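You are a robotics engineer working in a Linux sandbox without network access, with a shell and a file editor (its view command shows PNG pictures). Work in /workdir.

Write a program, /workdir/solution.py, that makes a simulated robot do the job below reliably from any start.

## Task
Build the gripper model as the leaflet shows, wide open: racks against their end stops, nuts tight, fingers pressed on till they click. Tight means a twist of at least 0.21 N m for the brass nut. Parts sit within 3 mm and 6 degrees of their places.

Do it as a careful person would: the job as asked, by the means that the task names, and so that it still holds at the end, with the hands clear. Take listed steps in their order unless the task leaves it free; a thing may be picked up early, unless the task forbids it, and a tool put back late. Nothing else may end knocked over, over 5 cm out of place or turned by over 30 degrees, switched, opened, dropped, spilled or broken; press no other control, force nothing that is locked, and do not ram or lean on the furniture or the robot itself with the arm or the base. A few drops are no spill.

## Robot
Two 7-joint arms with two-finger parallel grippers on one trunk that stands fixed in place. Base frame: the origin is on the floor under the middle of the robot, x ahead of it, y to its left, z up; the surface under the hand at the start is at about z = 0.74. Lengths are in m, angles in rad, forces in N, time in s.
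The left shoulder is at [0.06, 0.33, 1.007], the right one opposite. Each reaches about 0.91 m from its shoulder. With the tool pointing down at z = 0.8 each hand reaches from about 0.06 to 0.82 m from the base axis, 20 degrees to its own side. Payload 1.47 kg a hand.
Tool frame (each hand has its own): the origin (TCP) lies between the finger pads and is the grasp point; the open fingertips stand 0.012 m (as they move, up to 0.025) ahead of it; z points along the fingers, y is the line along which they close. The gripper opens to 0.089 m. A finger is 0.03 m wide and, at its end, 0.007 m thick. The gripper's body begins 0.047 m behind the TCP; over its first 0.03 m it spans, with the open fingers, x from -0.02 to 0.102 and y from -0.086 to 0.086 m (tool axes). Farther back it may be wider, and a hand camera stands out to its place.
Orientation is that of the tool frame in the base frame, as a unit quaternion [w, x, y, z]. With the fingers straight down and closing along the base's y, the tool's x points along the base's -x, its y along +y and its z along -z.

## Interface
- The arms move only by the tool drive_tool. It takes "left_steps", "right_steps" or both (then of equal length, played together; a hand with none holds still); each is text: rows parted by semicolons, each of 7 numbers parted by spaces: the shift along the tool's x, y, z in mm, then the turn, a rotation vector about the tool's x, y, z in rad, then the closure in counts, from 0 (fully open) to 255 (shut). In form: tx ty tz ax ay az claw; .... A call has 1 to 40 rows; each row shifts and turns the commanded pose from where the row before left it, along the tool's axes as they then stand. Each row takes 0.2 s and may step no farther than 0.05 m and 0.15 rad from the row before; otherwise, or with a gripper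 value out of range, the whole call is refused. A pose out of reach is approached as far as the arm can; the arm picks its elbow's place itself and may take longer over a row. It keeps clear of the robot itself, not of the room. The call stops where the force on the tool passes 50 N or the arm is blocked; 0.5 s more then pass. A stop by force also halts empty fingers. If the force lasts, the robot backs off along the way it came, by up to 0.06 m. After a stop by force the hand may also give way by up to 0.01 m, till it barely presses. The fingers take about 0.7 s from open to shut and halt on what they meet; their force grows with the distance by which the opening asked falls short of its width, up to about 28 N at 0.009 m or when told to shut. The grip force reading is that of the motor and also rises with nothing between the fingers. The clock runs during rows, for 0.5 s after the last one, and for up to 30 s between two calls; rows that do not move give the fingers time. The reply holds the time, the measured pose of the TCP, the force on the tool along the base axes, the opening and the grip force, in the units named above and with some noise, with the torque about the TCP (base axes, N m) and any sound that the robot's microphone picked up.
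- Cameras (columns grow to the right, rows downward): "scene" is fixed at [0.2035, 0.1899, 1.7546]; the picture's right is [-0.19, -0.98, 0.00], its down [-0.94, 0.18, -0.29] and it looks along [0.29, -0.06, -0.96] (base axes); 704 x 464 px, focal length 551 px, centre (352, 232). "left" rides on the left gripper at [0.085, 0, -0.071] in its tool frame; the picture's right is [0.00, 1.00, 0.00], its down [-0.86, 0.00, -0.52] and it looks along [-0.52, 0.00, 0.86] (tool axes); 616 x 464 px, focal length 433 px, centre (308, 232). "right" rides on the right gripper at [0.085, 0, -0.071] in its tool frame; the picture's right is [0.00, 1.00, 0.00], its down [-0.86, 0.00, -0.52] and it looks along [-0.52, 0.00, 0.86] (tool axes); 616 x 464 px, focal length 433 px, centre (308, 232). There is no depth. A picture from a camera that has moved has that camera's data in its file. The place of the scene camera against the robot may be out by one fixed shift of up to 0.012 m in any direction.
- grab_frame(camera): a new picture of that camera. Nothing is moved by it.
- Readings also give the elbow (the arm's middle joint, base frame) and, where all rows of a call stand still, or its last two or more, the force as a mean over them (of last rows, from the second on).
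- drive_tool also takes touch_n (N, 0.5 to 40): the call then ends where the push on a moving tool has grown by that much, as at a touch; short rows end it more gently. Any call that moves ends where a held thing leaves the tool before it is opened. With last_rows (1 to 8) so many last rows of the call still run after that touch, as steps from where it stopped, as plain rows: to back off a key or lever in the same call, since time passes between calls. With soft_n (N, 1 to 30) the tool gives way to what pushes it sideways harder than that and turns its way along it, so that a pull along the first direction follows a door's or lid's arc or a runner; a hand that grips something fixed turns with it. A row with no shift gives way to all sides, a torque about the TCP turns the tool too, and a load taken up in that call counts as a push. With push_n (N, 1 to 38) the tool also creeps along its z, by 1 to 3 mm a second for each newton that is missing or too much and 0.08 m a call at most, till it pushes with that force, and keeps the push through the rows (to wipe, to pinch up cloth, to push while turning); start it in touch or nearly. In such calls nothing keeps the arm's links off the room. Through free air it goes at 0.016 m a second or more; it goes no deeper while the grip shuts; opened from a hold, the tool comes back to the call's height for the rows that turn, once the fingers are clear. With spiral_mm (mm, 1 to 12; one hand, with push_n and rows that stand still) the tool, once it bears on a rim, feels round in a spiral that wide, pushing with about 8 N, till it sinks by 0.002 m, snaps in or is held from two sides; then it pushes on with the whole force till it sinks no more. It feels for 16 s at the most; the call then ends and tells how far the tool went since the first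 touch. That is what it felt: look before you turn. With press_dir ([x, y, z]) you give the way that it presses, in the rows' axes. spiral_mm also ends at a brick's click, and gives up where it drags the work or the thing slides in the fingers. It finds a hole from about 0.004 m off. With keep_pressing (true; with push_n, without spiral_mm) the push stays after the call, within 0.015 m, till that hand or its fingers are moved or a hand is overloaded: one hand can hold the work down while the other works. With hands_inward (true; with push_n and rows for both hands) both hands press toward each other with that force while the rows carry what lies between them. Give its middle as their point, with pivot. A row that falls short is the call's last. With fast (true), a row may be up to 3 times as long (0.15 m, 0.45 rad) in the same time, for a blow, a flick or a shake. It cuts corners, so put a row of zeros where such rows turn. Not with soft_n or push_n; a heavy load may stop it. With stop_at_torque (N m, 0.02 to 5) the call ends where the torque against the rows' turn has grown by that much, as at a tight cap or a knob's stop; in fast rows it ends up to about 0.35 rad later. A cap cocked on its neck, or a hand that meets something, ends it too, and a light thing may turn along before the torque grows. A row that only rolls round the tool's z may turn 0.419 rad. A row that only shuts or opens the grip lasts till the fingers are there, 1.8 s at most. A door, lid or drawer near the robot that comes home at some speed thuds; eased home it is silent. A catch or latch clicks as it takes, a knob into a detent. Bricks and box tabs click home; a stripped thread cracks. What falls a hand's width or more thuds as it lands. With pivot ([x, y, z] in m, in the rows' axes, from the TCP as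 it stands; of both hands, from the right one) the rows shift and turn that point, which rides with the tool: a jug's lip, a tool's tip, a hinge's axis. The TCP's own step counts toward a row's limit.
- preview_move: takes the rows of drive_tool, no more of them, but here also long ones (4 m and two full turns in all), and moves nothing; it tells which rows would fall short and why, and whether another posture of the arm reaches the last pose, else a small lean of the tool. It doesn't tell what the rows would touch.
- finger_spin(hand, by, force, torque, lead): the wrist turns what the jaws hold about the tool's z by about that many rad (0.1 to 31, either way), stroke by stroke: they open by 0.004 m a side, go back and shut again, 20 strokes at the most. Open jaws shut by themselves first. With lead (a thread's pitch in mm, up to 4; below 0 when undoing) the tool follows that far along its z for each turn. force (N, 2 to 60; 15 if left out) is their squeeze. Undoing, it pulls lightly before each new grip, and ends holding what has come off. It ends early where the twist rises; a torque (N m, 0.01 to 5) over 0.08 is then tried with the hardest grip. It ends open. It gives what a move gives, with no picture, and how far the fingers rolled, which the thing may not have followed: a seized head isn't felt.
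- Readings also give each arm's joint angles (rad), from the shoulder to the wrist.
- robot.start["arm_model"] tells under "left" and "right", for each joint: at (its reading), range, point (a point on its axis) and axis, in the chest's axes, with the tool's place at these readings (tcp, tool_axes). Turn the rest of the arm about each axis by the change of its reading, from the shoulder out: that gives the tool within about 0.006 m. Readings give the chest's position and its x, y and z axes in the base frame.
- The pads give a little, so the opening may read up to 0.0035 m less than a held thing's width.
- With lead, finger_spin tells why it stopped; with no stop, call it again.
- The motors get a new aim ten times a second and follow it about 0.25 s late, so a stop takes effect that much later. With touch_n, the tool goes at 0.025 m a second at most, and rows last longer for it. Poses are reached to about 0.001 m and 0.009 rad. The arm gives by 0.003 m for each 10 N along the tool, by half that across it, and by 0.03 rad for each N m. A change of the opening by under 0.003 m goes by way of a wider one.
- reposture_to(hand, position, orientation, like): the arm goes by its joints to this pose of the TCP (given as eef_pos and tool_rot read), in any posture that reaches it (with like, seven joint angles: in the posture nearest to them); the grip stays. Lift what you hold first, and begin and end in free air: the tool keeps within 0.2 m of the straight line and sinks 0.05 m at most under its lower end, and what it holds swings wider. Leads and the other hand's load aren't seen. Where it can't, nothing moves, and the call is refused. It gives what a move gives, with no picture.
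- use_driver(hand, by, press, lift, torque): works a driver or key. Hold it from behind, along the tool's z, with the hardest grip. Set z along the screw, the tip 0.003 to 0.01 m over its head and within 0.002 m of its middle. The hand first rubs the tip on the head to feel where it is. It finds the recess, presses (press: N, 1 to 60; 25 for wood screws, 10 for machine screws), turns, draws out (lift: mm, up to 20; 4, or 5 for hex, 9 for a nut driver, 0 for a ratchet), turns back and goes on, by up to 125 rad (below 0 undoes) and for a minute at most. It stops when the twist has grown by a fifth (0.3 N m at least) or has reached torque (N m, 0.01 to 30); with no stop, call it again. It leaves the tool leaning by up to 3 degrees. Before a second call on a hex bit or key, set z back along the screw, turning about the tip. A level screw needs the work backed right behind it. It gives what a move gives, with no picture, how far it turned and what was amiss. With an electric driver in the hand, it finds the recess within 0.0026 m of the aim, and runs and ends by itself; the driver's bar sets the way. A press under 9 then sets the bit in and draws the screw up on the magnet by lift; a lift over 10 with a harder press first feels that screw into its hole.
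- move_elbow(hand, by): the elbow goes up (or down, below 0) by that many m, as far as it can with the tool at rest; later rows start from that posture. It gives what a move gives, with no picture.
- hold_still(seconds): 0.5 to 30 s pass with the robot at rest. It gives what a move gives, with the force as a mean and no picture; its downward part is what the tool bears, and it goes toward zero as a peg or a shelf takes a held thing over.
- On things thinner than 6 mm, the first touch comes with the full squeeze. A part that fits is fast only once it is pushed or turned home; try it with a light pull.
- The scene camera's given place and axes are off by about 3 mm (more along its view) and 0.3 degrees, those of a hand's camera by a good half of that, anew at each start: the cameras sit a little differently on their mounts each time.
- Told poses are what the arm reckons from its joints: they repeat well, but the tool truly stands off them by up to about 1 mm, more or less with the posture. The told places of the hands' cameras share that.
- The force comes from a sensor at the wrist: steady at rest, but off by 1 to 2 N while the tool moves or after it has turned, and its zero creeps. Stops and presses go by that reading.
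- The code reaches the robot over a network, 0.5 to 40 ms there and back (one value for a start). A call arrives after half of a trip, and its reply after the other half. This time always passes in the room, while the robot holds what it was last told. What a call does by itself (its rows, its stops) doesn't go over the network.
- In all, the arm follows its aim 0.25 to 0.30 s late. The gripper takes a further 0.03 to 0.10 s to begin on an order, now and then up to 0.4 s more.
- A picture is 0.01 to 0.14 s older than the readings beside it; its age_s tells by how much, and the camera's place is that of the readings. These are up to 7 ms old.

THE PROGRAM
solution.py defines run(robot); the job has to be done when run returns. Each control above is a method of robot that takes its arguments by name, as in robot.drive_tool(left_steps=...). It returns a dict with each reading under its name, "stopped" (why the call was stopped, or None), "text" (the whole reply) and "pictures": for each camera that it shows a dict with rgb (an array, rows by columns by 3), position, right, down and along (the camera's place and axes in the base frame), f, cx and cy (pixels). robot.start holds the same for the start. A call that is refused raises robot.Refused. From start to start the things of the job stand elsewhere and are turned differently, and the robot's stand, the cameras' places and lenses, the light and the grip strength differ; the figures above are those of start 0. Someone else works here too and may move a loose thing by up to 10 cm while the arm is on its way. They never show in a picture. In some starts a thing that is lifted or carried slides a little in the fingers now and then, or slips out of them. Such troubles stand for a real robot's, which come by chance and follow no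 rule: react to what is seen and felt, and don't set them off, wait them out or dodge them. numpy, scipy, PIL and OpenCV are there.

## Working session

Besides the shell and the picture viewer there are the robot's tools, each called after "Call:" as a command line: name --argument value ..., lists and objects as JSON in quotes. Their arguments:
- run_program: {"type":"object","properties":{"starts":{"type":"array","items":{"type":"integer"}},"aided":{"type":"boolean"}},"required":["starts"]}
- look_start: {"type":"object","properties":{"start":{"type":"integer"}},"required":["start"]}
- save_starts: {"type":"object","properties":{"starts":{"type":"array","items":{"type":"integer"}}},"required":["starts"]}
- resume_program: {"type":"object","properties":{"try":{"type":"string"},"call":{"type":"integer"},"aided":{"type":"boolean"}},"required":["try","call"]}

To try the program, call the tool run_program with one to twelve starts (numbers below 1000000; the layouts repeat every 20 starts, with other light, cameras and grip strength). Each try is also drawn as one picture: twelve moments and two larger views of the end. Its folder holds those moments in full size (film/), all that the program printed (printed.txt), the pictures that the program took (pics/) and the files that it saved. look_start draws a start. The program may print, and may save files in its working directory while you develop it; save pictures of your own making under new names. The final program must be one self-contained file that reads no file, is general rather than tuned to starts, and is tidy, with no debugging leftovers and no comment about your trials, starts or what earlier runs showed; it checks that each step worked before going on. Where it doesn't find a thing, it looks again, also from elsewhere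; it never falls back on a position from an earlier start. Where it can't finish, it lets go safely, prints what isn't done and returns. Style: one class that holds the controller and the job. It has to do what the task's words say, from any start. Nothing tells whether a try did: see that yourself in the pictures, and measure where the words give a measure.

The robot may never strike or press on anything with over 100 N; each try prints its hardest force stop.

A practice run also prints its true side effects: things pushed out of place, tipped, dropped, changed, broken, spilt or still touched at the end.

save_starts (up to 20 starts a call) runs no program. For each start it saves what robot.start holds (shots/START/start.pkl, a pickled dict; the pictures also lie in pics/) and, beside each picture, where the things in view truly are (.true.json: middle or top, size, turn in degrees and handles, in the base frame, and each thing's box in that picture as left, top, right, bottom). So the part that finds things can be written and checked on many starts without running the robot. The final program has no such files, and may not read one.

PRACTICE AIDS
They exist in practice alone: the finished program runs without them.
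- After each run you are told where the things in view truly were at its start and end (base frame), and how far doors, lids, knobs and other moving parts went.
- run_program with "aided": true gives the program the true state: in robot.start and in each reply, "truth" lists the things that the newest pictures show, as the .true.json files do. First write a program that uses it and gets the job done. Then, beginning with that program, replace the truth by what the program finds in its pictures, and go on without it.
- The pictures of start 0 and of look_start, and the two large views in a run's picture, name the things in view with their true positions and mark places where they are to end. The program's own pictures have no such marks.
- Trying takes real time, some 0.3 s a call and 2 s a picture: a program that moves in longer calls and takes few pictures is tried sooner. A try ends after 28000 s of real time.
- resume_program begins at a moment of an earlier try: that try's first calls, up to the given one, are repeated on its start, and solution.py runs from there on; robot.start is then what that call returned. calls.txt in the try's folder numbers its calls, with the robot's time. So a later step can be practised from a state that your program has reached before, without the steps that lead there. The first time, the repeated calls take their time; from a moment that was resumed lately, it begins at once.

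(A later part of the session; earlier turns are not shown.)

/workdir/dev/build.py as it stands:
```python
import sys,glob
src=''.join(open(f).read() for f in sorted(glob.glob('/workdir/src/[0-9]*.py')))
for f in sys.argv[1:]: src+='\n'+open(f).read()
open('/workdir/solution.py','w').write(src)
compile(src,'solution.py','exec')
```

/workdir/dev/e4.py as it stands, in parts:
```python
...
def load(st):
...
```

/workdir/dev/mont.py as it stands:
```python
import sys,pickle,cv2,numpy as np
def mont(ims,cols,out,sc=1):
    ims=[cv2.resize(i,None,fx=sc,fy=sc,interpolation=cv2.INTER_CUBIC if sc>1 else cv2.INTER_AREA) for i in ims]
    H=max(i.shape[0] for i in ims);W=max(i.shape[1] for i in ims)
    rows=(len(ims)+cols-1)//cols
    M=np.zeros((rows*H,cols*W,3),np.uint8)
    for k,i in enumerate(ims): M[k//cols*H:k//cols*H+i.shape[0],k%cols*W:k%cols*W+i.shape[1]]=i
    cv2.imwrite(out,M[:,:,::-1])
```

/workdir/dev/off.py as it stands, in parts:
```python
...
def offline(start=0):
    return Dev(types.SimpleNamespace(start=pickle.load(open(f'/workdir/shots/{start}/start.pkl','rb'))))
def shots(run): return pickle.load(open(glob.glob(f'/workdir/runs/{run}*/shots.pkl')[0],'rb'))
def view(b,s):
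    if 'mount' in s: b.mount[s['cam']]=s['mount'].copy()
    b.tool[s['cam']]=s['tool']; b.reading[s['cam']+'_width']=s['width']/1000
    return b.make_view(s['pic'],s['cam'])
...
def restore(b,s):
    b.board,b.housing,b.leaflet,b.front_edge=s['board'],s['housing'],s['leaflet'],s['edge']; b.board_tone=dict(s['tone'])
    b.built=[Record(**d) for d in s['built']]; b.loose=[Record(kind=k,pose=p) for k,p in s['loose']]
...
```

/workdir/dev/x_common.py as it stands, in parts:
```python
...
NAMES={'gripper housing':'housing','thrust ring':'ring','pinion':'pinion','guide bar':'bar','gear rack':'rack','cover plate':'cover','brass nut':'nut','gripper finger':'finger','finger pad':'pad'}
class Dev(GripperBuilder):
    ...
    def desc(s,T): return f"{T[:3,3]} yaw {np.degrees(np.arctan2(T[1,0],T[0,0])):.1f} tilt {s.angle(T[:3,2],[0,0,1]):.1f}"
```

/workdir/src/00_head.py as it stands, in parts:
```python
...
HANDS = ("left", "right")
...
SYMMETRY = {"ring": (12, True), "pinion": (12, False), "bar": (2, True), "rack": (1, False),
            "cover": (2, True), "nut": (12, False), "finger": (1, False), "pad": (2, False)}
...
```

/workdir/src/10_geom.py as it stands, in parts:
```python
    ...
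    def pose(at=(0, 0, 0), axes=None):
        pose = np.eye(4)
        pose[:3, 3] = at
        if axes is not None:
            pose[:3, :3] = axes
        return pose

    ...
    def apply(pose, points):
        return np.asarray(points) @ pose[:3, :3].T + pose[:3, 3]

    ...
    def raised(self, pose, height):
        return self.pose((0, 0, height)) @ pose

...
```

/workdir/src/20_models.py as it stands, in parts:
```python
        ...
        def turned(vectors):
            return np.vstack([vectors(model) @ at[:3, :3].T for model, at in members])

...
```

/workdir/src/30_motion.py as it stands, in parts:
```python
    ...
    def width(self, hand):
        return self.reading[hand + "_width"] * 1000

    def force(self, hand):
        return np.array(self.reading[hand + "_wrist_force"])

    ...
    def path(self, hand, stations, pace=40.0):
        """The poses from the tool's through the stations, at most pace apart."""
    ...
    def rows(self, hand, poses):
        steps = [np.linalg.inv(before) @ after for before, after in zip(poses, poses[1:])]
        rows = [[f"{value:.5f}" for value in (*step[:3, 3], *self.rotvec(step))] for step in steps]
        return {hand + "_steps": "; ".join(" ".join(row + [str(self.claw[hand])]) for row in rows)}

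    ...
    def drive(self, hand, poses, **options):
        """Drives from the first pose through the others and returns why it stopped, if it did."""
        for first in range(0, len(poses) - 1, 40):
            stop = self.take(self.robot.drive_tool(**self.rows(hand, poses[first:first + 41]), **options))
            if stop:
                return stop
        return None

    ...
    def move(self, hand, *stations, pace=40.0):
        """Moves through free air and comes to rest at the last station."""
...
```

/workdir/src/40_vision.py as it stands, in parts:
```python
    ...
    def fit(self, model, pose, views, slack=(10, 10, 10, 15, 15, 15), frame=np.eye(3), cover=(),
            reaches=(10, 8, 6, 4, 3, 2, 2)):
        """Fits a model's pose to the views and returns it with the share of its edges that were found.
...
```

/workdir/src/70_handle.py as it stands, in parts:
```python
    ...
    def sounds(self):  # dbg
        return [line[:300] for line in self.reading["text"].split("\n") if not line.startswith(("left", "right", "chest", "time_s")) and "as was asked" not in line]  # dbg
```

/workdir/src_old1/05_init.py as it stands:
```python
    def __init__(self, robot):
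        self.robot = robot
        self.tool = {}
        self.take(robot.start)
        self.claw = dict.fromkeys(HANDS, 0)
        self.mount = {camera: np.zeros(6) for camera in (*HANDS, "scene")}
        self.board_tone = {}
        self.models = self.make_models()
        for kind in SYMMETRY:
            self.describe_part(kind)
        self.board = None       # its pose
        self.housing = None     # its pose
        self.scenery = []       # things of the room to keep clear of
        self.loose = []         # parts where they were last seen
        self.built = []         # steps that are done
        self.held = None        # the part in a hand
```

```bash
cd /workdir && cat src/05_init.py; grep -n -E "hover|sink" runs/017_start67/printed.txt | sed -n '28,34p;44,56p' | cut -c1-100; grep -E " (41[4-8]|84[1-6])\.[0-9] s" runs/017_start67/calls.txt
cat > dev/x_peck.py <<'E'
def run(robot):
    b=Dev(robot)
    hand=min(HANDS,key=lambda h:b.tool[h][2,3]); b.claw[hand]=255
    top=b.tool[hand].copy(); print(hand,b.desc(top),b.width(hand))
    rng=np.random.default_rng(0)
    for k in range(70):
        off=rng.uniform(-1.5,1.5,2)*(1,0.8)
        up=top@b.pose((*off,0.5))
        b.move(hand,b.raised(b.tool[hand],top[2,3]-b.tool[hand][2,3]-0.5),up,pace=4)
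        F=(4,8)[k%2]
        stop=b.drive(hand,b.path(hand,[b.raised(up,-10.5)],2.5),touch_n=F)
        r=(np.linalg.inv(top)@b.tool[hand])[:3,3]
        print('P',F,*np.round(off,2),*np.round(r,2),int(bool(stop)),*np.round(b.force(hand)@top[:3,:3],1))
E
python3 dev/build.py dev/x_common.py dev/x_peck.py
```

```text
    def __init__(self, robot):
        self.robot = robot
        self.tool = {}
        self.clicked = False
        self.take(robot.start)
        self.claw = dict.fromkeys(HANDS, 0)
        self.mount = {camera: np.zeros(6) for camera in HANDS}
        self.jaw_offsets = {hand: [] for hand in HANDS}
        self.board_tone = {}
        self.models = self.make_models()
        for kind in SYMMETRY:
            self.describe_part(kind)
        self.board = self.housing = self.leaflet = None     # their poses
        self.front_edge = -160  # of the table, from the board's middle
        self.clutter = []       # unknown things to keep clear of
        self.loose = []         # parts where they were last seen
        self.decoys = []        # things that a close look showed not to be the part they seemed
        self.searches = 0
        self.to_do, self.built = self.steps(), []
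        self.held = None        # the part in a hand

119:[382] sink 8 [0.34 0.16 0.29] [-2.1 -2.4  5.9] [-0.19, -0.06, -0.04] []
133:[414] hover [0.31 1.12 3.66]
134:[415] hover [-0.07 -0.38  3.56]
135:[416] hover [-0.17 -0.38 -0.14]
136:[418] sink 4 [0.49 0.32 5.66] [ 0.  -0.3  0.1] [0.0, -0.03, 0.0] []
151:[579] hover [-0.04 -0.01  3.15]
152:[581] hover [0.06 0.19 3.15]
194:[795] sink 8 [-0.03 -0.59 -0.91] [-0.2  0.2  0.9] [-0.05, -0.01, 0.0] ['heard: snap']
211:[841] hover [-0.4   0.28  3.11]
212:[843] hover [-0.38  0.18  2.01]
213:[844] hover [ 0.62 -0.22  0.51]
214:[846] sink 8 [ 0.21  0.6  13.61] [-0.1  0.1  0. ] [0.01, -0.02, 0.0] []
218:[848] hover [-0.39 -0.06  4.44]
219:[849] hover [ 0.12 -0.36  2.94]
220:[850] hover [ 0.22 -0.36 -0.06]
221:[853] sink 8 [-0.08  0.67 -0.73] [-1.5 -1.7  6.2] [-0.04, 0.06, 0.01] []
239:[898] hover [0.36 0.24 2.41]
240:[900] hover [-0.13  0.34  3.01]
241:[901] hover [-0.43 -0.76  0.41]
242:[904] sink 8 [ 0.85  0.45 -0.89] [-1.3 -2.   5.6] [-0.04, -0.01, 0.01] []
275 415.4 s drive_tool
276 416.5 s drive_tool
277 418.0 s drive_tool
390 841.3 s drive_tool
391 841.3 s grab_frame
392 842.9 s drive_tool
393 843.9 s drive_tool
394 845.9 s drive_tool
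```

Call:
resume_program --try "017_start67" --call 393 --aided true

```text
start 67: the program ran to its end; ended at 1059 s after 146 calls; force stops 0; side effects: gripper pad0 is still touched; picture: runs/018_start67/film.png
truly, at the start (base frame, m): gripper housing middle [0.475, 0.15, 0.791], turned -90.0 degrees; thrust ring middle [0.32, 0.376, 0.744], turned -128.0 degrees; pinion middle [0.345, 0.167, 0.758], turned -138.0 degrees; cover plate middle [0.615, 0.068, 0.756], turned 3.0 degrees; guide bar middle [0.573, 0.457, 0.76], turned -4.0 degrees; gear rack middle [0.475, 0.479, 0.77], turned 98.0 degrees; finger pad middle [0.498, 0.031, 0.763], turned -152.0 degrees; guide bar middle [0.627, -0.132, 0.76], turned 83.0 degrees; gear rack middle [0.538, -0.06, 0.77], turned 87.0 degrees; finger pad middle [0.487, -0.21, 0.751], turned -17.0 degrees; gripper finger middle [0.454, 0.377, 0.777], turned -29.0 degrees; brass nut middle [0.337, -0.128, 0.75], turned -20.0 degrees; gripper finger middle [0.45, -0.139, 0.777], turned -26.0 degrees; gripper kit board middle [0.5, 0.15, 0.746], turned -90.0 degrees; gripper leaflet middle [0.792, 0.135, 0.873], turned -95.0 degrees; green t-shirt middle [0.69, -0.393, 0.765], its own corners (two of the hem, then the upper outer ends) [[0.728, -0.407, 0.742], [0.687, -0.358, 0.779], [0.668, -0.286, 0.758], [0.742, -0.498, 0.741]], the middle of its top edge [0.571, -0.34, 0.745], 23% lying open
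truly, at the end (base frame, m): gripper housing middle [0.475, 0.151, 0.791], turned -90.0 degrees; pinion middle [0.475, 0.151, 0.814], turned -117.0 degrees; cover plate middle [0.476, 0.15, 0.818], turned -90.0 degrees; guide bar middle [0.519, 0.15, 0.806], turned -90.0 degrees; gear rack middle [0.488, 0.14, 0.816], turned 90.0 degrees; finger pad middle [0.477, 0.123, 0.884], turned -89.0 degrees; guide bar middle [0.431, 0.151, 0.806], turned 90.0 degrees; gear rack middle [0.463, 0.163, 0.816], turned -90.0 degrees; brass nut middle [0.519, 0.151, 0.83], turned -96.0 degrees; gripper finger middle [0.475, 0.193, 0.849], turned -90.0 degrees; brass nut middle [0.432, 0.15, 0.83], turned -64.0 degrees; gripper finger middle [0.476, 0.11, 0.849], turned 90.0 degrees; gripper kit board middle [0.5, 0.15, 0.746], turned -90.0 degrees; gripper leaflet middle [0.792, 0.135, 0.873], turned -95.0 degrees; yellow plug middle [0.577, 0.527, 0.746], turned -11.0 degrees; yellow plug middle [0.612, 0.527, 0.746], turned -42.0 degrees
T (np.float64(5.3849252995268495), np.float64(0.5729515881905287)) [476.08 123.64 904.7 ] yaw 0.5 tilt 179.6 [0.705, 0.557, 0.161, 1.48, -0.098, 1.115, 0.876] []
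P 4 -0.4 -0.95 0.05 -1.49 5.6 1 -0.3 -0.1 -0.2
P 8 0.39 1.03 0.32 0.81 5.2 0 -1.8 1.8 -7.0
[957] SHORT (np.float64(4.802765065129611), np.float64(0.32411001152827873)) [476.33 121.61 904.7 ] yaw 0.5 tilt 179.6 [0.702, 0.559, 0.162, 1.475, -0.091, 1.122, 0.873] []
P 4 -0.18 1.09 -0.37 0.81 5.5 1 0.0 -0.3 -0.4
P 8 -0.0 -0.18 -0.06 -0.69 5.6 0 -1.7 1.0 -6.9
[964] SHORT (np.float64(4.695585516233337), np.float64(0.38004216508183)) [476.87 121.52 904.7 ] yaw 0.5 tilt 179.6 [0.698, 0.559, 0.164, 1.475, -0.089, 1.122, 0.862] []
P 4 0.36 1.19 0.82 1.52 4.79 1 -0.0 0.2 -0.5
P 8 1.35 -0.1 1.53 -0.48 4.69 1 0.2 0.1 -0.5
P 4 0.77 -0.01 0.92 0.62 4.79 1 -0.2 -0.1 -0.5
P 8 0.09 0.69 0.25 -1.09 6.1 0 -0.2 -1.6 -6.2
[976] SHORT (np.float64(4.6490857399307055), np.float64(0.19847562371262306)) [476.25 122.14 904.7 ] yaw 0.5 tilt 179.6 [0.698, 0.55, 0.164, 1.487, -0.086, 1.115, 0.869] []
P 4 -0.26 0.56 0.33 0.71 5.2 1 -0.2 -0.2 -0.4
P 8 0.63 1.04 0.13 0.51 5.6 0 -2.7 0.6 -6.9
[983] SHORT (np.float64(4.672449670021037), np.float64(0.41315490985031994)) [475.35 122.14 904.71] yaw 0.5 tilt 179.6 [0.7, 0.559, 0.164, 1.471, -0.087, 1.127, 0.869] []
P 4 -1.16 0.55 -1.26 0.0 6.71 1 0.0 -0.3 0.1
P 8 1.28 1.12 1.82 1.12 4.79 1 -0.3 0.4 -0.8
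P 4 -1.46 0.87 -1.37 0.0 5.71 1 0.1 -0.6 -0.2
P 8 1.44 1.1 1.42 1.42 4.79 1 -0.2 -0.5 -0.7
P 4 -1.05 1.13 -0.78 1.2 4.8 1 -0.1 0.3 -0.8
P 8 1.17 0.77 1.52 0.42 4.69 1 -0.3 0.1 -0.6
P 4 -0.06 -0.64 -0.06 -0.59 5.9 1 0.1 -0.4 -0.5
P 8 0.91 1.02 1.23 0.32 4.59 1 -0.1 0.2 -0.7
P 4 -0.7 0.09 -0.87 0.2 4.6 1 -0.1 -0.3 -0.3
P 8 -0.17 1.03 0.02 0.81 4.6 1 -0.1 0.4 -1.1
P 4 -1.38 0.56 -2.18 0.59 4.71 1 -0.0 -0.1 -0.5
P 8 0.34 -1.13 1.04 -1.08 5.5 1 -0.3 -0.0 -0.6
P 4 0.66 -1.16 0.35 -1.69 5.9 1 -0.1 0.2 -0.7
P 8 0.77 0.03 1.43 0.02 4.69 1 -0.2 0.2 -0.5
P 4 1.29 -1.04 0.55 -1.58 5.7 1 -0.0 -0.2 -0.5
P 8 1.02 -1.04 1.44 -0.78 4.79 1 -0.4 0.3 -0.9
P 4 -0.47 -0.17 -0.57 -0.3 4.6 1 -0.2 0.1 -0.3
P 8 1.4 0.15 1.93 0.13 4.89 1 0.1 0.5 -0.7
P 4 -0.72 -0.62 -0.57 -0.7 4.7 1 -0.2 0.2 -0.6
P 8 1.16 -0.66 0.63 -0.39 4.8 1 -0.1 0.2 -0.3
P 4 -1.13 -0.51 -0.76 -1.2 5.31 1 0.1 0.0 -0.1
P 8 0.26 0.13 1.22 0.42 4.69 1 -0.0 -0.2 -0.4
P 4 0.93 0.15 0.83 -0.18 4.7 1 -0.2 -0.0 -0.6
P 8 -0.63 -0.21 -0.67 -0.4 4.8 1 -0.4 0.4 -0.9
P 4 0.95 0.3 0.93 0.32 5.89 1 -0.2 0.4 -0.5
P 8 1.38 -0.31 1.14 -0.28 5.79 0 -1.4 1.9 -5.9
```

```bash
cd /workdir && grep "^P" runs/018_start67/printed.txt | cut -c3- | column -t
```

```text
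bash: column: command not found
```

```bash
cd /workdir && grep "^P" runs/018_start67/printed.txt | cut -c3- | head -40
```

```text
4 0.41 -0.55 0.24 -0.89 4.7 1 0.1 -0.1 -0.4
8 -1.38 -1.16 -0.95 -1.5 5.71 0 -0.0 0.2 -6.3
4 0.94 0.99 1.32 1.02 4.69 1 0.2 -0.1 -0.3
8 0.32 0.55 0.73 -0.28 4.9 1 -0.2 -0.0 -0.5
4 0.13 1.04 -0.18 1.31 4.7 1 -0.3 0.1 -0.5
8 0.95 -1.19 1.84 -1.78 4.59 1 -0.1 0.1 -0.8
4 1.07 -1.12 0.84 -0.78 5.2 1 -0.3 0.1 -0.5
8 0.69 -0.78 0.64 -1.08 5.7 1 -0.4 0.4 -0.6
4 1.09 0.1 1.62 0.52 4.69 1 -0.5 0.9 -1.2
8 -0.6 -0.19 -0.63 -0.08 11.0 0 -0.1 -0.0 -0.2
4 -1.42 -0.9 -1.26 -1.1 5.61 1 -0.0 0.3 -0.1
8 0.51 0.35 0.44 -0.19 5.8 1 -0.2 0.4 -0.7
4 0.35 -0.28 0.44 -0.29 5.8 1 -0.2 -0.1 -0.6
8 1.49 1.15 2.02 1.03 4.69 1 -0.1 0.3 -0.8
4 0.56 0.36 0.33 0.01 5.4 1 -0.4 -0.4 -0.5
8 0.57 -0.27 0.74 -0.68 5.5 1 -0.3 0.2 -0.8
4 -1.09 0.53 -1.17 0.5 5.51 1 0.2 -0.1 -0.4
8 0.08 -0.46 0.24 -0.69 5.9 1 -0.3 0.3 -0.7
4 -0.04 0.93 0.32 1.11 4.9 1 -0.0 0.2 -0.6
8 1.3 -0.34 0.93 -0.28 5.4 1 -0.5 0.4 -0.7
4 0.21 -0.43 0.34 -0.49 5.9 1 -0.1 -0.3 -0.5
8 0.28 -0.39 0.44 -0.98 6.0 1 -0.3 0.1 -0.6
4 -0.33 0.94 -0.68 1.3 4.8 1 -0.0 -0.1 -0.5
8 -0.82 0.3 -1.14 0.21 11.01 0 0.5 -0.5 0.1
4 -1.25 0.8 -1.16 0.4 6.41 1 -0.1 -0.3 0.3
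8 0.86 -0.63 1.33 -0.78 4.69 1 0.1 -0.3 -0.9
4 1.13 -1.06 1.13 -0.68 4.69 1 -0.2 -0.3 -0.7
8 -0.49 -0.84 -0.22 -0.98 11.2 0 -0.1 -0.0 0.2
4 -0.15 0.71 -0.07 0.11 4.7 1 -0.0 -0.1 -0.8
8 -0.81 -1.08 -0.92 -0.68 11.71 0 0.1 0.0 -0.0
4 -0.29 -0.72 -0.06 -0.89 5.7 1 -0.5 0.3 -0.6
8 -1.23 0.19 -1.93 -0.19 11.51 0 0.2 0.0 0.2
4 -0.6 0.41 -0.37 0.21 5.4 1 -0.1 -0.2 -0.1
8 -0.9 1.06 -0.47 0.21 5.7 0 -2.0 1.8 -7.2
4 -0.4 -0.95 0.05 -1.49 5.6 1 -0.3 -0.1 -0.2
8 0.39 1.03 0.32 0.81 5.2 0 -1.8 1.8 -7.0
4 -0.18 1.09 -0.37 0.81 5.5 1 0.0 -0.3 -0.4
8 -0.0 -0.18 -0.06 -0.69 5.6 0 -1.7 1.0 -6.9
4 0.36 1.19 0.82 1.52 4.79 1 -0.0 0.2 -0.5
8 1.35 -0.1 1.53 -0.48 4.69 1 0.2 0.1 -0.5
```

```bash
cd /workdir && cat > dev/x_peck.py <<'E'
def run(robot):
    b=Dev(robot)
    hand=min(HANDS,key=lambda h:b.tool[h][2,3]); b.claw[hand]=255
    top=b.tool[hand].copy(); print(hand,b.desc(top),b.width(hand))
    rng=np.random.default_rng(1)
    for k in range(44):
        off=rng.uniform(-1.2,1.2,2)+(-0.7,-0.3)
        up=top@b.pose((*off,0.5))
        b.drive(hand,b.path(hand,[b.raised(b.tool[hand],top[2,3]-b.tool[hand][2,3]+1)],4))
        b.drive(hand,b.path(hand,[up,up],4))
        r0=(np.linalg.inv(top)@b.tool[hand])[:3,3]
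        F=(14,22)[k%2]
        stop=b.drive(hand,b.path(hand,[b.raised(up,-16.5)],2.5),touch_n=F)
        r=(np.linalg.inv(top)@b.tool[hand])[:3,3]
        print('P',F,*np.round(off,1),'|',*np.round(r0,1),'|',*np.round(r,1),int(bool(stop)),'|',*np.round(b.force(hand)@top[:3,:3],1))
E
python3 dev/build.py dev/x_common.py dev/x_peck.py
```

```text
(no output)
```

Call:
resume_program --try "017_start67" --call 393 --aided true

```text
start 67: the program ran to its end; ended at 1032 s after 132 calls; force stops 0; side effects: gripper pad0 is still touched; picture: runs/019_start67/film.png
truly, at the start (base frame, m): gripper housing middle [0.475, 0.15, 0.791], turned -90.0 degrees; thrust ring middle [0.32, 0.376, 0.744], turned -128.0 degrees; pinion middle [0.345, 0.167, 0.758], turned -138.0 degrees; cover plate middle [0.615, 0.068, 0.756], turned 3.0 degrees; guide bar middle [0.573, 0.457, 0.76], turned -4.0 degrees; gear rack middle [0.475, 0.479, 0.77], turned 98.0 degrees; finger pad middle [0.498, 0.031, 0.763], turned -152.0 degrees; guide bar middle [0.627, -0.132, 0.76], turned 83.0 degrees; gear rack middle [0.538, -0.06, 0.77], turned 87.0 degrees; finger pad middle [0.487, -0.21, 0.751], turned -17.0 degrees; gripper finger middle [0.454, 0.377, 0.777], turned -29.0 degrees; brass nut middle [0.337, -0.128, 0.75], turned -20.0 degrees; gripper finger middle [0.45, -0.139, 0.777], turned -26.0 degrees; gripper kit board middle [0.5, 0.15, 0.746], turned -90.0 degrees; gripper leaflet middle [0.792, 0.135, 0.873], turned -95.0 degrees; green t-shirt middle [0.69, -0.393, 0.765], its own corners (two of the hem, then the upper outer ends) [[0.728, -0.407, 0.742], [0.687, -0.358, 0.779], [0.668, -0.286, 0.758], [0.742, -0.498, 0.741]], the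 middle of its top edge [0.571, -0.34, 0.745], 23% lying open
truly, at the end (base frame, m): gripper housing middle [0.475, 0.151, 0.791], turned -90.0 degrees; pinion middle [0.475, 0.151, 0.814], turned -120.0 degrees; cover plate middle [0.476, 0.15, 0.818], turned -90.0 degrees; guide bar middle [0.519, 0.15, 0.806], turned -90.0 degrees; gear rack middle [0.488, 0.138, 0.816], turned 90.0 degrees; finger pad middle [0.476, 0.123, 0.87], turned -89.0 degrees; guide bar middle [0.431, 0.151, 0.806], turned 90.0 degrees; gear rack middle [0.464, 0.164, 0.816], turned -90.0 degrees; brass nut middle [0.519, 0.151, 0.83], turned -96.0 degrees; gripper finger middle [0.475, 0.193, 0.849], turned -90.0 degrees; brass nut middle [0.432, 0.15, 0.83], turned -64.0 degrees; gripper finger middle [0.476, 0.109, 0.849], turned 91.0 degrees; gripper kit board middle [0.5, 0.15, 0.746], turned -90.0 degrees; gripper leaflet middle [0.792, 0.135, 0.873], turned -95.0 degrees; yellow plug middle [0.577, 0.527, 0.746], turned -11.0 degrees; yellow plug middle [0.612, 0.527, 0.746], turned -42.0 degrees
0 0.3 -0.3
P 22 -0.1 -0.2 | -0.7 -0.2 0.4 | 0.0 -0.8 17.6 0 | 0.1 0.1 0.1
P 14 -1.1 0.4 | -1.1 0.4 0.6 | -1.2 0.1 17.5 0 | 0.3 -0.6 -0.4
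P 22 -1.2 -0.4 | -1.4 -0.5 0.7 | -1.5 -0.6 17.2 0 | -0.1 -0.0 0.0
P 14 -1.6 -0.5 | -1.5 -0.6 0.0 | -1.1 -0.6 17.2 0 | -0.1 -0.0 -0.1
P 22 -1.4 -0.9 | -1.3 -0.6 0.9 | -1.3 -1.1 17.3 0 | 0.0 -0.1 0.0
P 14 -0.1 -0.8 | 0.2 -0.7 0.6 | -0.1 -1.4 5.4 1 | 0.0 0.2 0.4
P 22 -0.7 0.9 | -0.7 1.2 0.4 | -0.1 0.3 3.3 0 | -4.1 5.5 -19.1
P 14 0.4 0.2 | 1.0 0.7 2.4 | 1.1 0.4 3.4 1 | -0.3 0.2 0.0
P 22 -0.6 -0.8 | -0.8 -0.6 0.0 | -0.5 -0.8 16.9 0 | -0.2 -0.1 -0.1
P 14 -1.5 0.8 | -1.5 -0.2 0.6 | -1.8 0.5 16.3 0 | 0.4 -2.5 -0.9
P 22 -0.7 -1.2 | -0.1 -1.1 -0.3 | 0.8 -1.9 3.2 0 | -3.7 5.2 -18.9
P 14 -0.4 0.4 | -0.7 -1.7 3.2 | -0.2 -1.3 3.5 1 | -0.4 0.3 -0.5
P 22 -0.4 0.7 | -0.5 0.5 0.7 | 0.1 -1.6 4.4 0 | -4.1 3.6 -16.7
P 14 -1.8 -0.2 | -1.8 -0.1 0.3 | -1.6 -0.1 17.4 0 | 0.1 -0.4 -0.3
P 22 -0.8 -1.4 | 0.2 -1.4 1.0 | -0.2 -2.4 4.4 0 | -3.2 4.5 -16.4
P 14 -0.4 0.5 | -1.5 0.5 8.7 | -0.3 0.5 14.0 0 | -1.1 -2.6 -2.4
P 22 -0.5 -0.9 | -0.7 -1.6 0.2 | -0.2 -1.8 4.4 0 | -4.2 5.6 -18.0
P 14 0.1 -0.3 | -0.9 -0.4 8.0 | 0.2 0.0 16.4 0 | -0.2 -0.2 -0.2
P 22 -0.7 0.3 | -0.2 -0.3 1.0 | -1.2 0.3 16.2 0 | 0.7 -2.4 -1.5
P 14 -1.5 0.5 | -1.3 0.4 0.8 | -1.4 -0.1 16.6 0 | 0.1 -0.2 -0.1
P 22 -0.3 0.4 | -0.5 0.2 0.3 | -1.2 0.3 18.0 0 | 2.2 -4.4 0.8
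P 14 -1.4 0.4 | -2.0 0.9 0.5 | -1.1 -0.2 18.0 0 | 0.2 -0.2 0.3
P 22 -1.4 -1.3 | -1.8 -0.7 0.9 | -0.9 -1.7 16.9 0 | -0.0 0.1 -0.1
P 14 0.2 0.6 | 0.4 0.7 1.5 | 0.9 -0.5 3.2 1 | -0.4 -0.0 -0.5
P 22 0.2 -0.4 | -0.2 -0.7 0.4 | 0.7 -0.2 17.0 0 | -1.0 -0.6 -1.1
P 14 -1.2 -1.5 | -1.1 -1.6 0.6 | -0.7 -1.9 4.0 1 | -0.3 0.4 -1.1
P 22 -0.4 0.2 | 0.2 0.0 0.6 | -0.5 0.0 16.3 0 | 0.0 -0.3 0.0
P 14 0.1 -0.8 | -0.5 -0.7 -0.1 | 0.2 -1.4 5.1 1 | -0.3 0.4 0.2
P 22 -1.4 0.0 | -1.1 -0.0 0.0 | -1.9 -0.2 17.3 0 | 0.3 -0.4 0.3
P 14 0.0 0.8 | -0.0 1.0 0.1 | 0.8 0.3 3.1 1 | -0.5 0.1 -1.1
P 22 -1.5 -0.3 | -1.7 -0.6 -0.1 | -1.3 -0.5 17.0 0 | 0.2 0.0 -0.3
P 14 0.2 -0.5 | 0.5 -0.1 1.1 | 0.6 -0.6 2.9 1 | -0.3 -0.5 -0.4
P 22 -0.5 -1.4 | -0.8 -2.7 -0.1 | 0.1 -2.6 4.4 0 | -4.4 2.8 -15.9
P 14 -0.3 0.7 | -0.3 0.4 0.8 | -0.2 0.4 15.9 0 | 0.0 -2.7 -1.5
P 22 0.1 0.6 | 0.3 0.7 0.5 | -0.2 0.4 17.2 0 | -0.6 -1.1 0.2
P 14 -0.3 -0.9 | -0.5 -0.8 0.5 | -0.4 -1.2 4.7 1 | -0.1 0.6 -0.8
P 22 -0.1 -1.0 | 0.3 -1.1 1.2 | 0.2 -0.9 16.8 0 | -0.5 -0.1 -0.3
P 14 0.1 -1.3 | 0.4 -1.6 0.7 | 0.5 -2.0 4.0 1 | -0.6 0.6 -0.9
P 22 0.1 -1.1 | -0.1 -1.5 0.5 | 0.2 -1.1 17.7 0 | -0.1 -0.2 0.1
```

```bash
cd /workdir && cat > dev/x_nut.py <<'E'
def run(robot):
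    b=Dev(robot)
    hand=min(HANDS,key=lambda h:b.tool[h][2,3]); b.claw[hand]=255
    top=b.tool[hand].copy(); print(hand,b.desc(top),b.width(hand))
    def rel(): return np.round((np.linalg.inv(top)@b.tool[hand])[:3,3],1)
    def F(): return np.round(b.force(hand),1)
    for off in (0,1,-1,1.6,-1.6,2.2,-2.2,3,-3,0):
        up=top@b.pose((off,0,0))
        b.drive(hand,b.path(hand,[up,up],4))
        stop=b.drive(hand,b.path(hand,[b.raised(up,-12)],2.5),touch_n=4)
        print('off',off,'sunk',rel(),F(),b.sounds())
        at=b.tool[hand].copy()
        b.drive(hand,b.path(hand,[b.raised(at,2)],2)); print('   pull',rel(),F(),b.sounds())
        b.drive(hand,b.path(hand,[at],2))
        stop=b.drive(hand,b.path(hand,[at@b.turned(z=60)],2),push_n=3); print('   turned',rel(),F(),b.reading[hand+'_torque'],stop,b.sounds())
        at2=b.tool[hand].copy()
        b.drive(hand,b.path(hand,[b.raised(at2,3)],2)); print('   pull',rel(),F(),b.sounds())
        b.drive(hand,b.path(hand,[b.raised(at2,1.5),b.raised(at2,1.5)@b.turned(z=-100)],2)); print('   back',rel(),F(),b.sounds())
        b.drive(hand,b.path(hand,[b.raised(b.tool[hand],2)],2)); print('   pull',rel(),F(),b.sounds())
        if b.force(hand)[2]<-3: print('still fast'); break
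        b.drive(hand,b.path(hand,[b.raised(b.tool[hand],4),b.raised(top,2)],4))
E
python3 dev/build.py dev/x_common.py dev/x_nut.py
```

```text
(no output)
```

Call:
resume_program --try "017_start67" --call 276 --aided true

```text
start 67: the program ran to its end; ended at 553 s after 90 calls; force stops 0; side effects: none; picture: runs/020_start67/film.png
truly, at the start (base frame, m): gripper housing middle [0.475, 0.15, 0.791], turned -90.0 degrees; thrust ring middle [0.32, 0.376, 0.744], turned -128.0 degrees; pinion middle [0.345, 0.167, 0.758], turned -138.0 degrees; cover plate middle [0.615, 0.068, 0.756], turned 3.0 degrees; guide bar middle [0.573, 0.457, 0.76], turned -4.0 degrees; gear rack middle [0.475, 0.479, 0.77], turned 98.0 degrees; finger pad middle [0.498, 0.031, 0.763], turned -152.0 degrees; guide bar middle [0.627, -0.132, 0.76], turned 83.0 degrees; gear rack middle [0.538, -0.06, 0.77], turned 87.0 degrees; finger pad middle [0.487, -0.21, 0.751], turned -17.0 degrees; gripper finger middle [0.454, 0.377, 0.777], turned -29.0 degrees; brass nut middle [0.337, -0.128, 0.75], turned -20.0 degrees; gripper finger middle [0.45, -0.139, 0.777], turned -26.0 degrees; gripper kit board middle [0.5, 0.15, 0.746], turned -90.0 degrees; gripper leaflet middle [0.792, 0.135, 0.873], turned -95.0 degrees; green t-shirt middle [0.69, -0.393, 0.765], its own corners (two of the hem, then the upper outer ends) [[0.728, -0.407, 0.742], [0.687, -0.358, 0.779], [0.668, -0.286, 0.758], [0.742, -0.498, 0.741]], the middle of its top edge [0.571, -0.34, 0.745], 23% lying open
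truly, at the end (base frame, m): gripper housing middle [0.475, 0.15, 0.791], turned -90.0 degrees; pinion middle [0.475, 0.15, 0.814], turned -120.0 degrees; cover plate middle [0.475, 0.149, 0.818], turned -90.0 degrees; guide bar middle [0.518, 0.15, 0.806], turned -90.0 degrees; gear rack middle [0.486, 0.137, 0.816], turned 90.0 degrees; finger pad middle [0.498, 0.031, 0.763], turned -152.0 degrees; guide bar middle [0.431, 0.15, 0.806], turned 91.0 degrees; gear rack middle [0.464, 0.163, 0.816], turned -90.0 degrees; brass nut middle [0.351, 0.441, 0.759], turned 90.0 degrees; gripper finger middle [0.455, 0.377, 0.777], turned -29.0 degrees; brass nut middle [0.431, 0.149, 0.836], turned -1.0 degrees; gripper kit board middle [0.5, 0.15, 0.746], turned -90.0 degrees; gripper leaflet middle [0.792, 0.135, 0.873], turned -95.0 degrees; yellow plug middle [0.577, 0.527, 0.746], turned -11.0 degrees; yellow plug middle [0.612, 0.527, 0.746], turned -42.0 degrees
4] []
   pull [1.8 0.5 0.3] [-1.2  0.2  0.4] []
off -1 sunk [ 0.4 -0.3  5.2] [ 0.   0.9 -0.1] []
   pull [-0.2 -0.   3.8] [-0.8  1.7 -0.6] []
   turned [ 0.2 -0.2  5.4] [-0.9 -0.6  2.1] [0.07, 0.16, 0.03] None []
   pull [ 0.2 -0.2  5.4] [ 0.9  1.2 -2.8] []
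   back [ 0.  -0.6  3.7] [-1.2  0.5  0.6] []
   pull [ 0.1 -0.7  1.4] [-1.2  0.4  0.6] []
off 1.6 sunk [ 1.2 -0.2  5. ] [-0.9 -2.2 -1.1] []
   pull [1.6 0.1 3.1] [-0.2 -0.3 -0.5] []
   turned [0.9 0.6 5.1] [1.7 1.1 2. ] [0.19, 0.16, 0.04] None []
   pull [0.8 0.5 5. ] [ 3.1  2.8 -2.8] []
   back [1.4 0.8 1.3] [-1.2  0.5  0.4] []
   pull [ 1.6  0.6 -0.7] [-1.1  0.   0.4] []
off -1.6 sunk [-0.8 -0.4  4.4] [ 0.3  0.6 -0.2] []
   pull [-1.4 -0.3  2.3] [-0.6  1.7 -0.6] []
   turned [-0.5 -1.   4.6] [-1.5 -0.2  1.3] [0.03, 0.2, 0.03] None []
   pull [-0.5 -1.   4.6] [-0.2  1.8 -4. ] []
   back [-1.3  0.3  1.4] [-1.4  0.2  0.6] []
   pull [-1.5  0.2 -0.1] [-1.3  0.2  0.5] []
off 2.2 sunk [3.  0.2 3.8] [-0.1 -0.2  0.4] []
   pull [ 2.  -0.2  2.1] [ 0.   0.2 -0.5] []
   turned [4. 1. 4.] [ 1.5 -0.3  2.8] [0.02, 0.17, 0.0] None []
   pull [2.5 0.6 3.5] [ 1.2 -0.2 -1.7] []
   back [4.7 1.  1.3] [-1.1  0.2  0.5] []
   pull [ 4.9  1.1 -0.2] [-1.3  0.2  0.3] []
off -2.2 sunk [-1.6 -0.5  4.2] [-0.3  0.2  0.3] []
   pull [-2.1 -0.4  3.3] [-1.5  1.5 -0.7] []
   turned [-1.  -1.2  4.4] [-2.  -1.3  2.3] [0.01, 0.21, 0.03] None []
   pull [-1.  -1.2  4.4] [-1.1  0.8 -2.6] []
   back [-1.4 -0.2  2.1] [-1.4  0.3  0.4] []
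   pull [-1.  -0.2  0.1] [-1.1  0.2  0.5] []
off 3 sunk [3.2 0.7 3.5] [0.3 0.1 0.4] []
   pull [2.6 0.3 1.7] [ 0.   0.  -0.6] []
   turned [2.9 0.8 3.8] [2.  0.2 2.7] [0.05, 0.15, 0.0] None []
   pull [2.6 0.2 3.7] [ 1.2 -0.3 -1.6] []
   back [2.9 0.8 1.1] [-1.4  0.3  1.3] []
   pull [ 2.5  1.2 -0.8] [-1.1  0.3  0.7] []
off -3 sunk [-3.5 -0.3  1.2] [-1.1 -3.1  0.4] []
   pull [-3.5 -0.3  1.2] [-0.2 -1.9 -3.6] []
   turned [-2.3 -0.3  0.7] [1.6 0.3 1.6] [0.08, 0.18, 0.01] None []
   pull [-2.4 -0.3  0.7] [ 1.5  0.  -0.8] []
   back [-1.7 -1.  -2.5] [ 1.  -0.6 -0.6] ['stopped in row 8 (right hand): the held thing left the tool; the commanded pose is now the measured one']
   pull [-0.6 -1.3 -5.2] [ 0.4 -0.2 -0.5] []
off 0 sunk [-0.7  0.4 -2. ] [-0.3 -0.1  0.9] []
   pull [-0.1 -0.8 -4.1] [ 0.1 -0.1  0. ] []
   turned [-0.1  0.6 -1.9] [ 1.5 -0.6  3. ] [0.08, 0.11, 0.01] None []
   pull [-1.  -0.5 -1.8] [ 1.2  0.2 -0.6] []
   back [-0.2  1.3 -4.3] [-1.1  0.2  1.1] []
   pull [-0.1  1.6 -6.6] [-1.2  0.2  1.2] []
```

```bash
cd /workdir/dev && cat > h2.py <<'E'
from off import *
b=offline(); rows=[]
INV={v:k for k,v in NAMES.items()}
for f in sorted(glob.glob('../runs/01[67]_start*/shots.pkl')):
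    S=pickle.load(open(f,'rb')); tag=f[8:19]
    for i,s in enumerate(S[:-2]):
        if not(s['tag'].startswith('hover') and S[i+1]['tag'].startswith('hover') and not S[i-1]['tag'].startswith('hover')): continue
        kind,hp=s['held']; m=b.models[kind]; s2=S[i+1]
        restore(b,s); b.held=None
        vs=[view(b,s),view(b,s2)]
        def mid(T): return b.apply(T,m.middle)
        tp=[t for t in s2['truth'] if t['name']==INV[kind]]
        g2=s2['tool']@np.linalg.inv(hp)
        if not tp: continue
        t=min(tp,key=lambda t:np.linalg.norm(np.array(t['centre'])*1000-mid(g2))); tc=np.array(t['centre'])*1000
        th=[np.array(t['centre'])*1000 for t in s2['truth'] if t['name']=='gripper housing']
        if not th or np.linalg.norm(tc-mid(g2))>6: continue
        H=S[i+2]['housing']; dh=H[:3,3]-th[0]; dh[2]=H[2,3]-798
        out=[]
        def err(hp): return (mid(s2['tool']@np.linalg.inv(hp))-tc-dh*(1,1,0))@s2['tool'][:3,:3]
        out.append(err(hp))
        for slack in ((1.5,1,.04,.05,.1,.3),(1.5,1,.7,.05,.1,.3),(1.5,1,.7,.05,1.5,.3),(.15,1,.04,.05,.1,.3)):
            h=hp
            for v in vs:
                T,sc=b.fit(m,v.tool@np.linalg.inv(h),[v],slack,v.tool,reaches=(6,4,3,2,2)); h=np.linalg.inv(T)@v.tool
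            out.append(err(h))
        rows.append((tag,kind,s['time'],np.array(out)))
pickle.dump(rows,open('h2.pkl','wb'))
for kind in SYMMETRY:
    A=np.array([r[3] for r in rows if r[1]==kind]); print(kind,len(A))
    for k,n in enumerate(('plan','now','z.7','z+tilt','stiff')): print('   ',n.ljust(7),'mean',A[:,k].mean(0),'sd',A[:,k].std(0),'max',np.abs(A[:,k]).max(0))
for r in rows:
    if np.abs(r[3][1,:2]).max()>1.4: print(r[:3],r[3][:,0],r[3][:,1],r[3][:,2])
E
time python3 h2.py
```

```text
ring 10
    plan    mean [ 0.05 -0.12  0.08] sd [0.71 0.54 0.44] max [1.06 0.93 1.12]
    now     mean [-0.28 -0.07  0.06] sd [0.64 0.28 0.44] max [1.79 0.6  1.09]
    z.7     mean [ 0.41 -0.07 -0.71] sd [0.5  0.27 0.45] max [1.26 0.57 1.3 ]
    z+tilt  mean [ 0.18 -0.07 -0.48] sd [0.47 0.27 0.4 ] max [1.1  0.58 1.01]
    stiff   mean [-0.26 -0.07  0.04] sd [0.62 0.28 0.44] max [1.71 0.61 1.05]
pinion 10
    plan    mean [-0.32 -0.05 -0.25] sd [0.4  0.47 0.51] max [1.07 1.02 0.95]
    now     mean [-0.47  0.01 -0.28] sd [0.45 0.32 0.49] max [0.94 0.48 0.96]
    z.7     mean [-0.13  0.01 -0.68] sd [0.24 0.32 0.36] max [0.46 0.49 1.33]
    z+tilt  mean [-0.16  0.01 -0.64] sd [0.25 0.32 0.35] max [0.48 0.49 1.27]
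    stiff   mean [-0.45  0.01 -0.29] sd [0.44 0.32 0.49] max [0.91 0.48 0.97]
bar 19
    plan    mean [-0.12  0.12 -0.38] sd [0.46 0.39 0.62] max [1.06 0.76 1.66]
    now     mean [-0.06  0.02 -0.41] sd [0.28 0.33 0.55] max [0.75 0.59 1.6 ]
    z.7     mean [-0.01  0.02 -0.52] sd [0.22 0.33 0.46] max [0.41 0.59 1.57]
    z+tilt  mean [-0.    0.02 -0.53] sd [0.22 0.33 0.45] max [0.46 0.59 1.6 ]
    stiff   mean [-0.07  0.02 -0.41] sd [0.28 0.33 0.56] max [0.76 0.59 1.6 ]
rack 18
    plan    mean [-0.08 -0.19 -0.57] sd [0.6  0.49 0.77] max [1.17 1.07 2.08]
    now     mean [ 0.09 -0.06 -0.66] sd [0.42 0.28 0.61] max [0.96 0.55 1.91]
    z.7     mean [ 0.07 -0.06 -0.63] sd [0.41 0.27 0.6 ] max [0.7  0.55 1.88]
    z+tilt  mean [ 0.08 -0.07 -0.64] sd [0.41 0.27 0.58] max [0.71 0.55 1.8 ]
    stiff   mean [ 0.09 -0.06 -0.66] sd [0.42 0.28 0.61] max [0.93 0.55 1.92]
cover 9
    plan    mean [-0.43 -0.05 -0.07] sd [0.24 0.45 0.3 ] max [0.95 0.78 0.61]
    now     mean [-0.5  -0.08 -0.05] sd [0.18 0.35 0.32] max [0.86 0.94 0.76]
    z.7     mean [-0.57 -0.08  0.06] sd [0.2  0.35 0.44] max [0.84 0.96 0.88]
    z+tilt  mean [-0.58 -0.08  0.08] sd [0.19 0.35 0.44] max [0.86 0.96 0.86]
    stiff   mean [-0.5  -0.08 -0.05] sd [0.18 0.35 0.32] max [0.85 0.95 0.77]
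nut 20
    plan    mean [-0.11  0.03  0.03] sd [0.53 0.4  0.59] max [1.28 0.83 1.5 ]
    now     mean [-0.43  0.09  0.04] sd [0.68 0.34 0.57] max [2.51 0.67 1.43]
    z.7     mean [-0.52  0.09  0.14] sd [0.51 0.34 0.5 ] max [1.47 0.67 1.06]
    z+tilt  mean [-0.55  0.09  0.16] sd [0.56 0.34 0.55] max [1.49 0.67 1.14]
    stiff   mean [-0.4   0.09  0.02] sd [0.63 0.34 0.56] max [2.2  0.67 1.33]
finger 18
    plan    mean [ 0.23 -0.1  -0.15] sd [0.73 0.48 0.68] max [1.29 1.23 2.33]
    now     mean [ 0.03 -0.08 -0.19] sd [0.51 0.32 0.69] max [0.74 0.61 2.32]
    z.7     mean [ 0.2  -0.09 -0.38] sd [0.56 0.33 0.78] max [1.14 0.6  2.13]
    z+tilt  mean [ 0.07 -0.08 -0.22] sd [0.64 0.32 0.8 ] max [1.05 0.61 2.36]
    stiff   mean [ 0.04 -0.08 -0.19] sd [0.52 0.32 0.69] max [0.74 0.6  2.3 ]
pad 23
    plan    mean [-0.27 -0.08  0.63] sd [0.52 0.37 0.53] max [1.23 0.87 1.75]
    now     mean [-0.79 -0.06  0.64] sd [0.52 0.37 0.53] max [1.6  0.87 1.77]
    z.7     mean [-0.91 -0.07  0.78] sd [0.42 0.37 0.56] max [1.58 0.87 1.89]
    z+tilt  mean [-0.86 -0.07  0.72] sd [0.44 0.37 0.58] max [1.64 0.87 1.83]
    stiff   mean [-0.7  -0.07  0.61] sd [0.47 0.38 0.52] max [1.42 0.85 1.75]
('017_start60', 'nut', 1180.3) [-0.29 -2.51 -1.04 -1.25 -2.2 ] [0.31 0.39 0.3  0.3  0.37] [ 1.5   1.43 -0.2   0.    1.33]
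('017_start61', 'pad', 1497.7) [-0.5  -1.44 -0.44 -0.4  -1.23] [-0.23 -0.23 -0.23 -0.23 -0.24] [1.46 1.43 0.45 0.41 1.39]
('017_start61', 'pad', 1764.5) [-0.77 -1.51 -1.37 -1.21 -1.42] [-0.01 -0.01 -0.01 -0.01 -0.05] [0.77 0.77 0.63 0.51 0.72]
('017_start61', 'pad', 2027.1) [-0.71 -1.6  -0.82 -0.56 -1.39] [-0.42 -0.42 -0.42 -0.42 -0.45] [ 0.44  0.42 -0.34 -0.59  0.38]
('017_start68', 'ring', 183.9) [-0.97 -1.79 -0.51 -0.48 -1.71] [ 0.1  -0.15 -0.17 -0.17 -0.16] [ 1.12  1.09 -0.25 -0.28  1.05]
real	0m14.999s
user	0m12.899s
sys	0m1.372s
```

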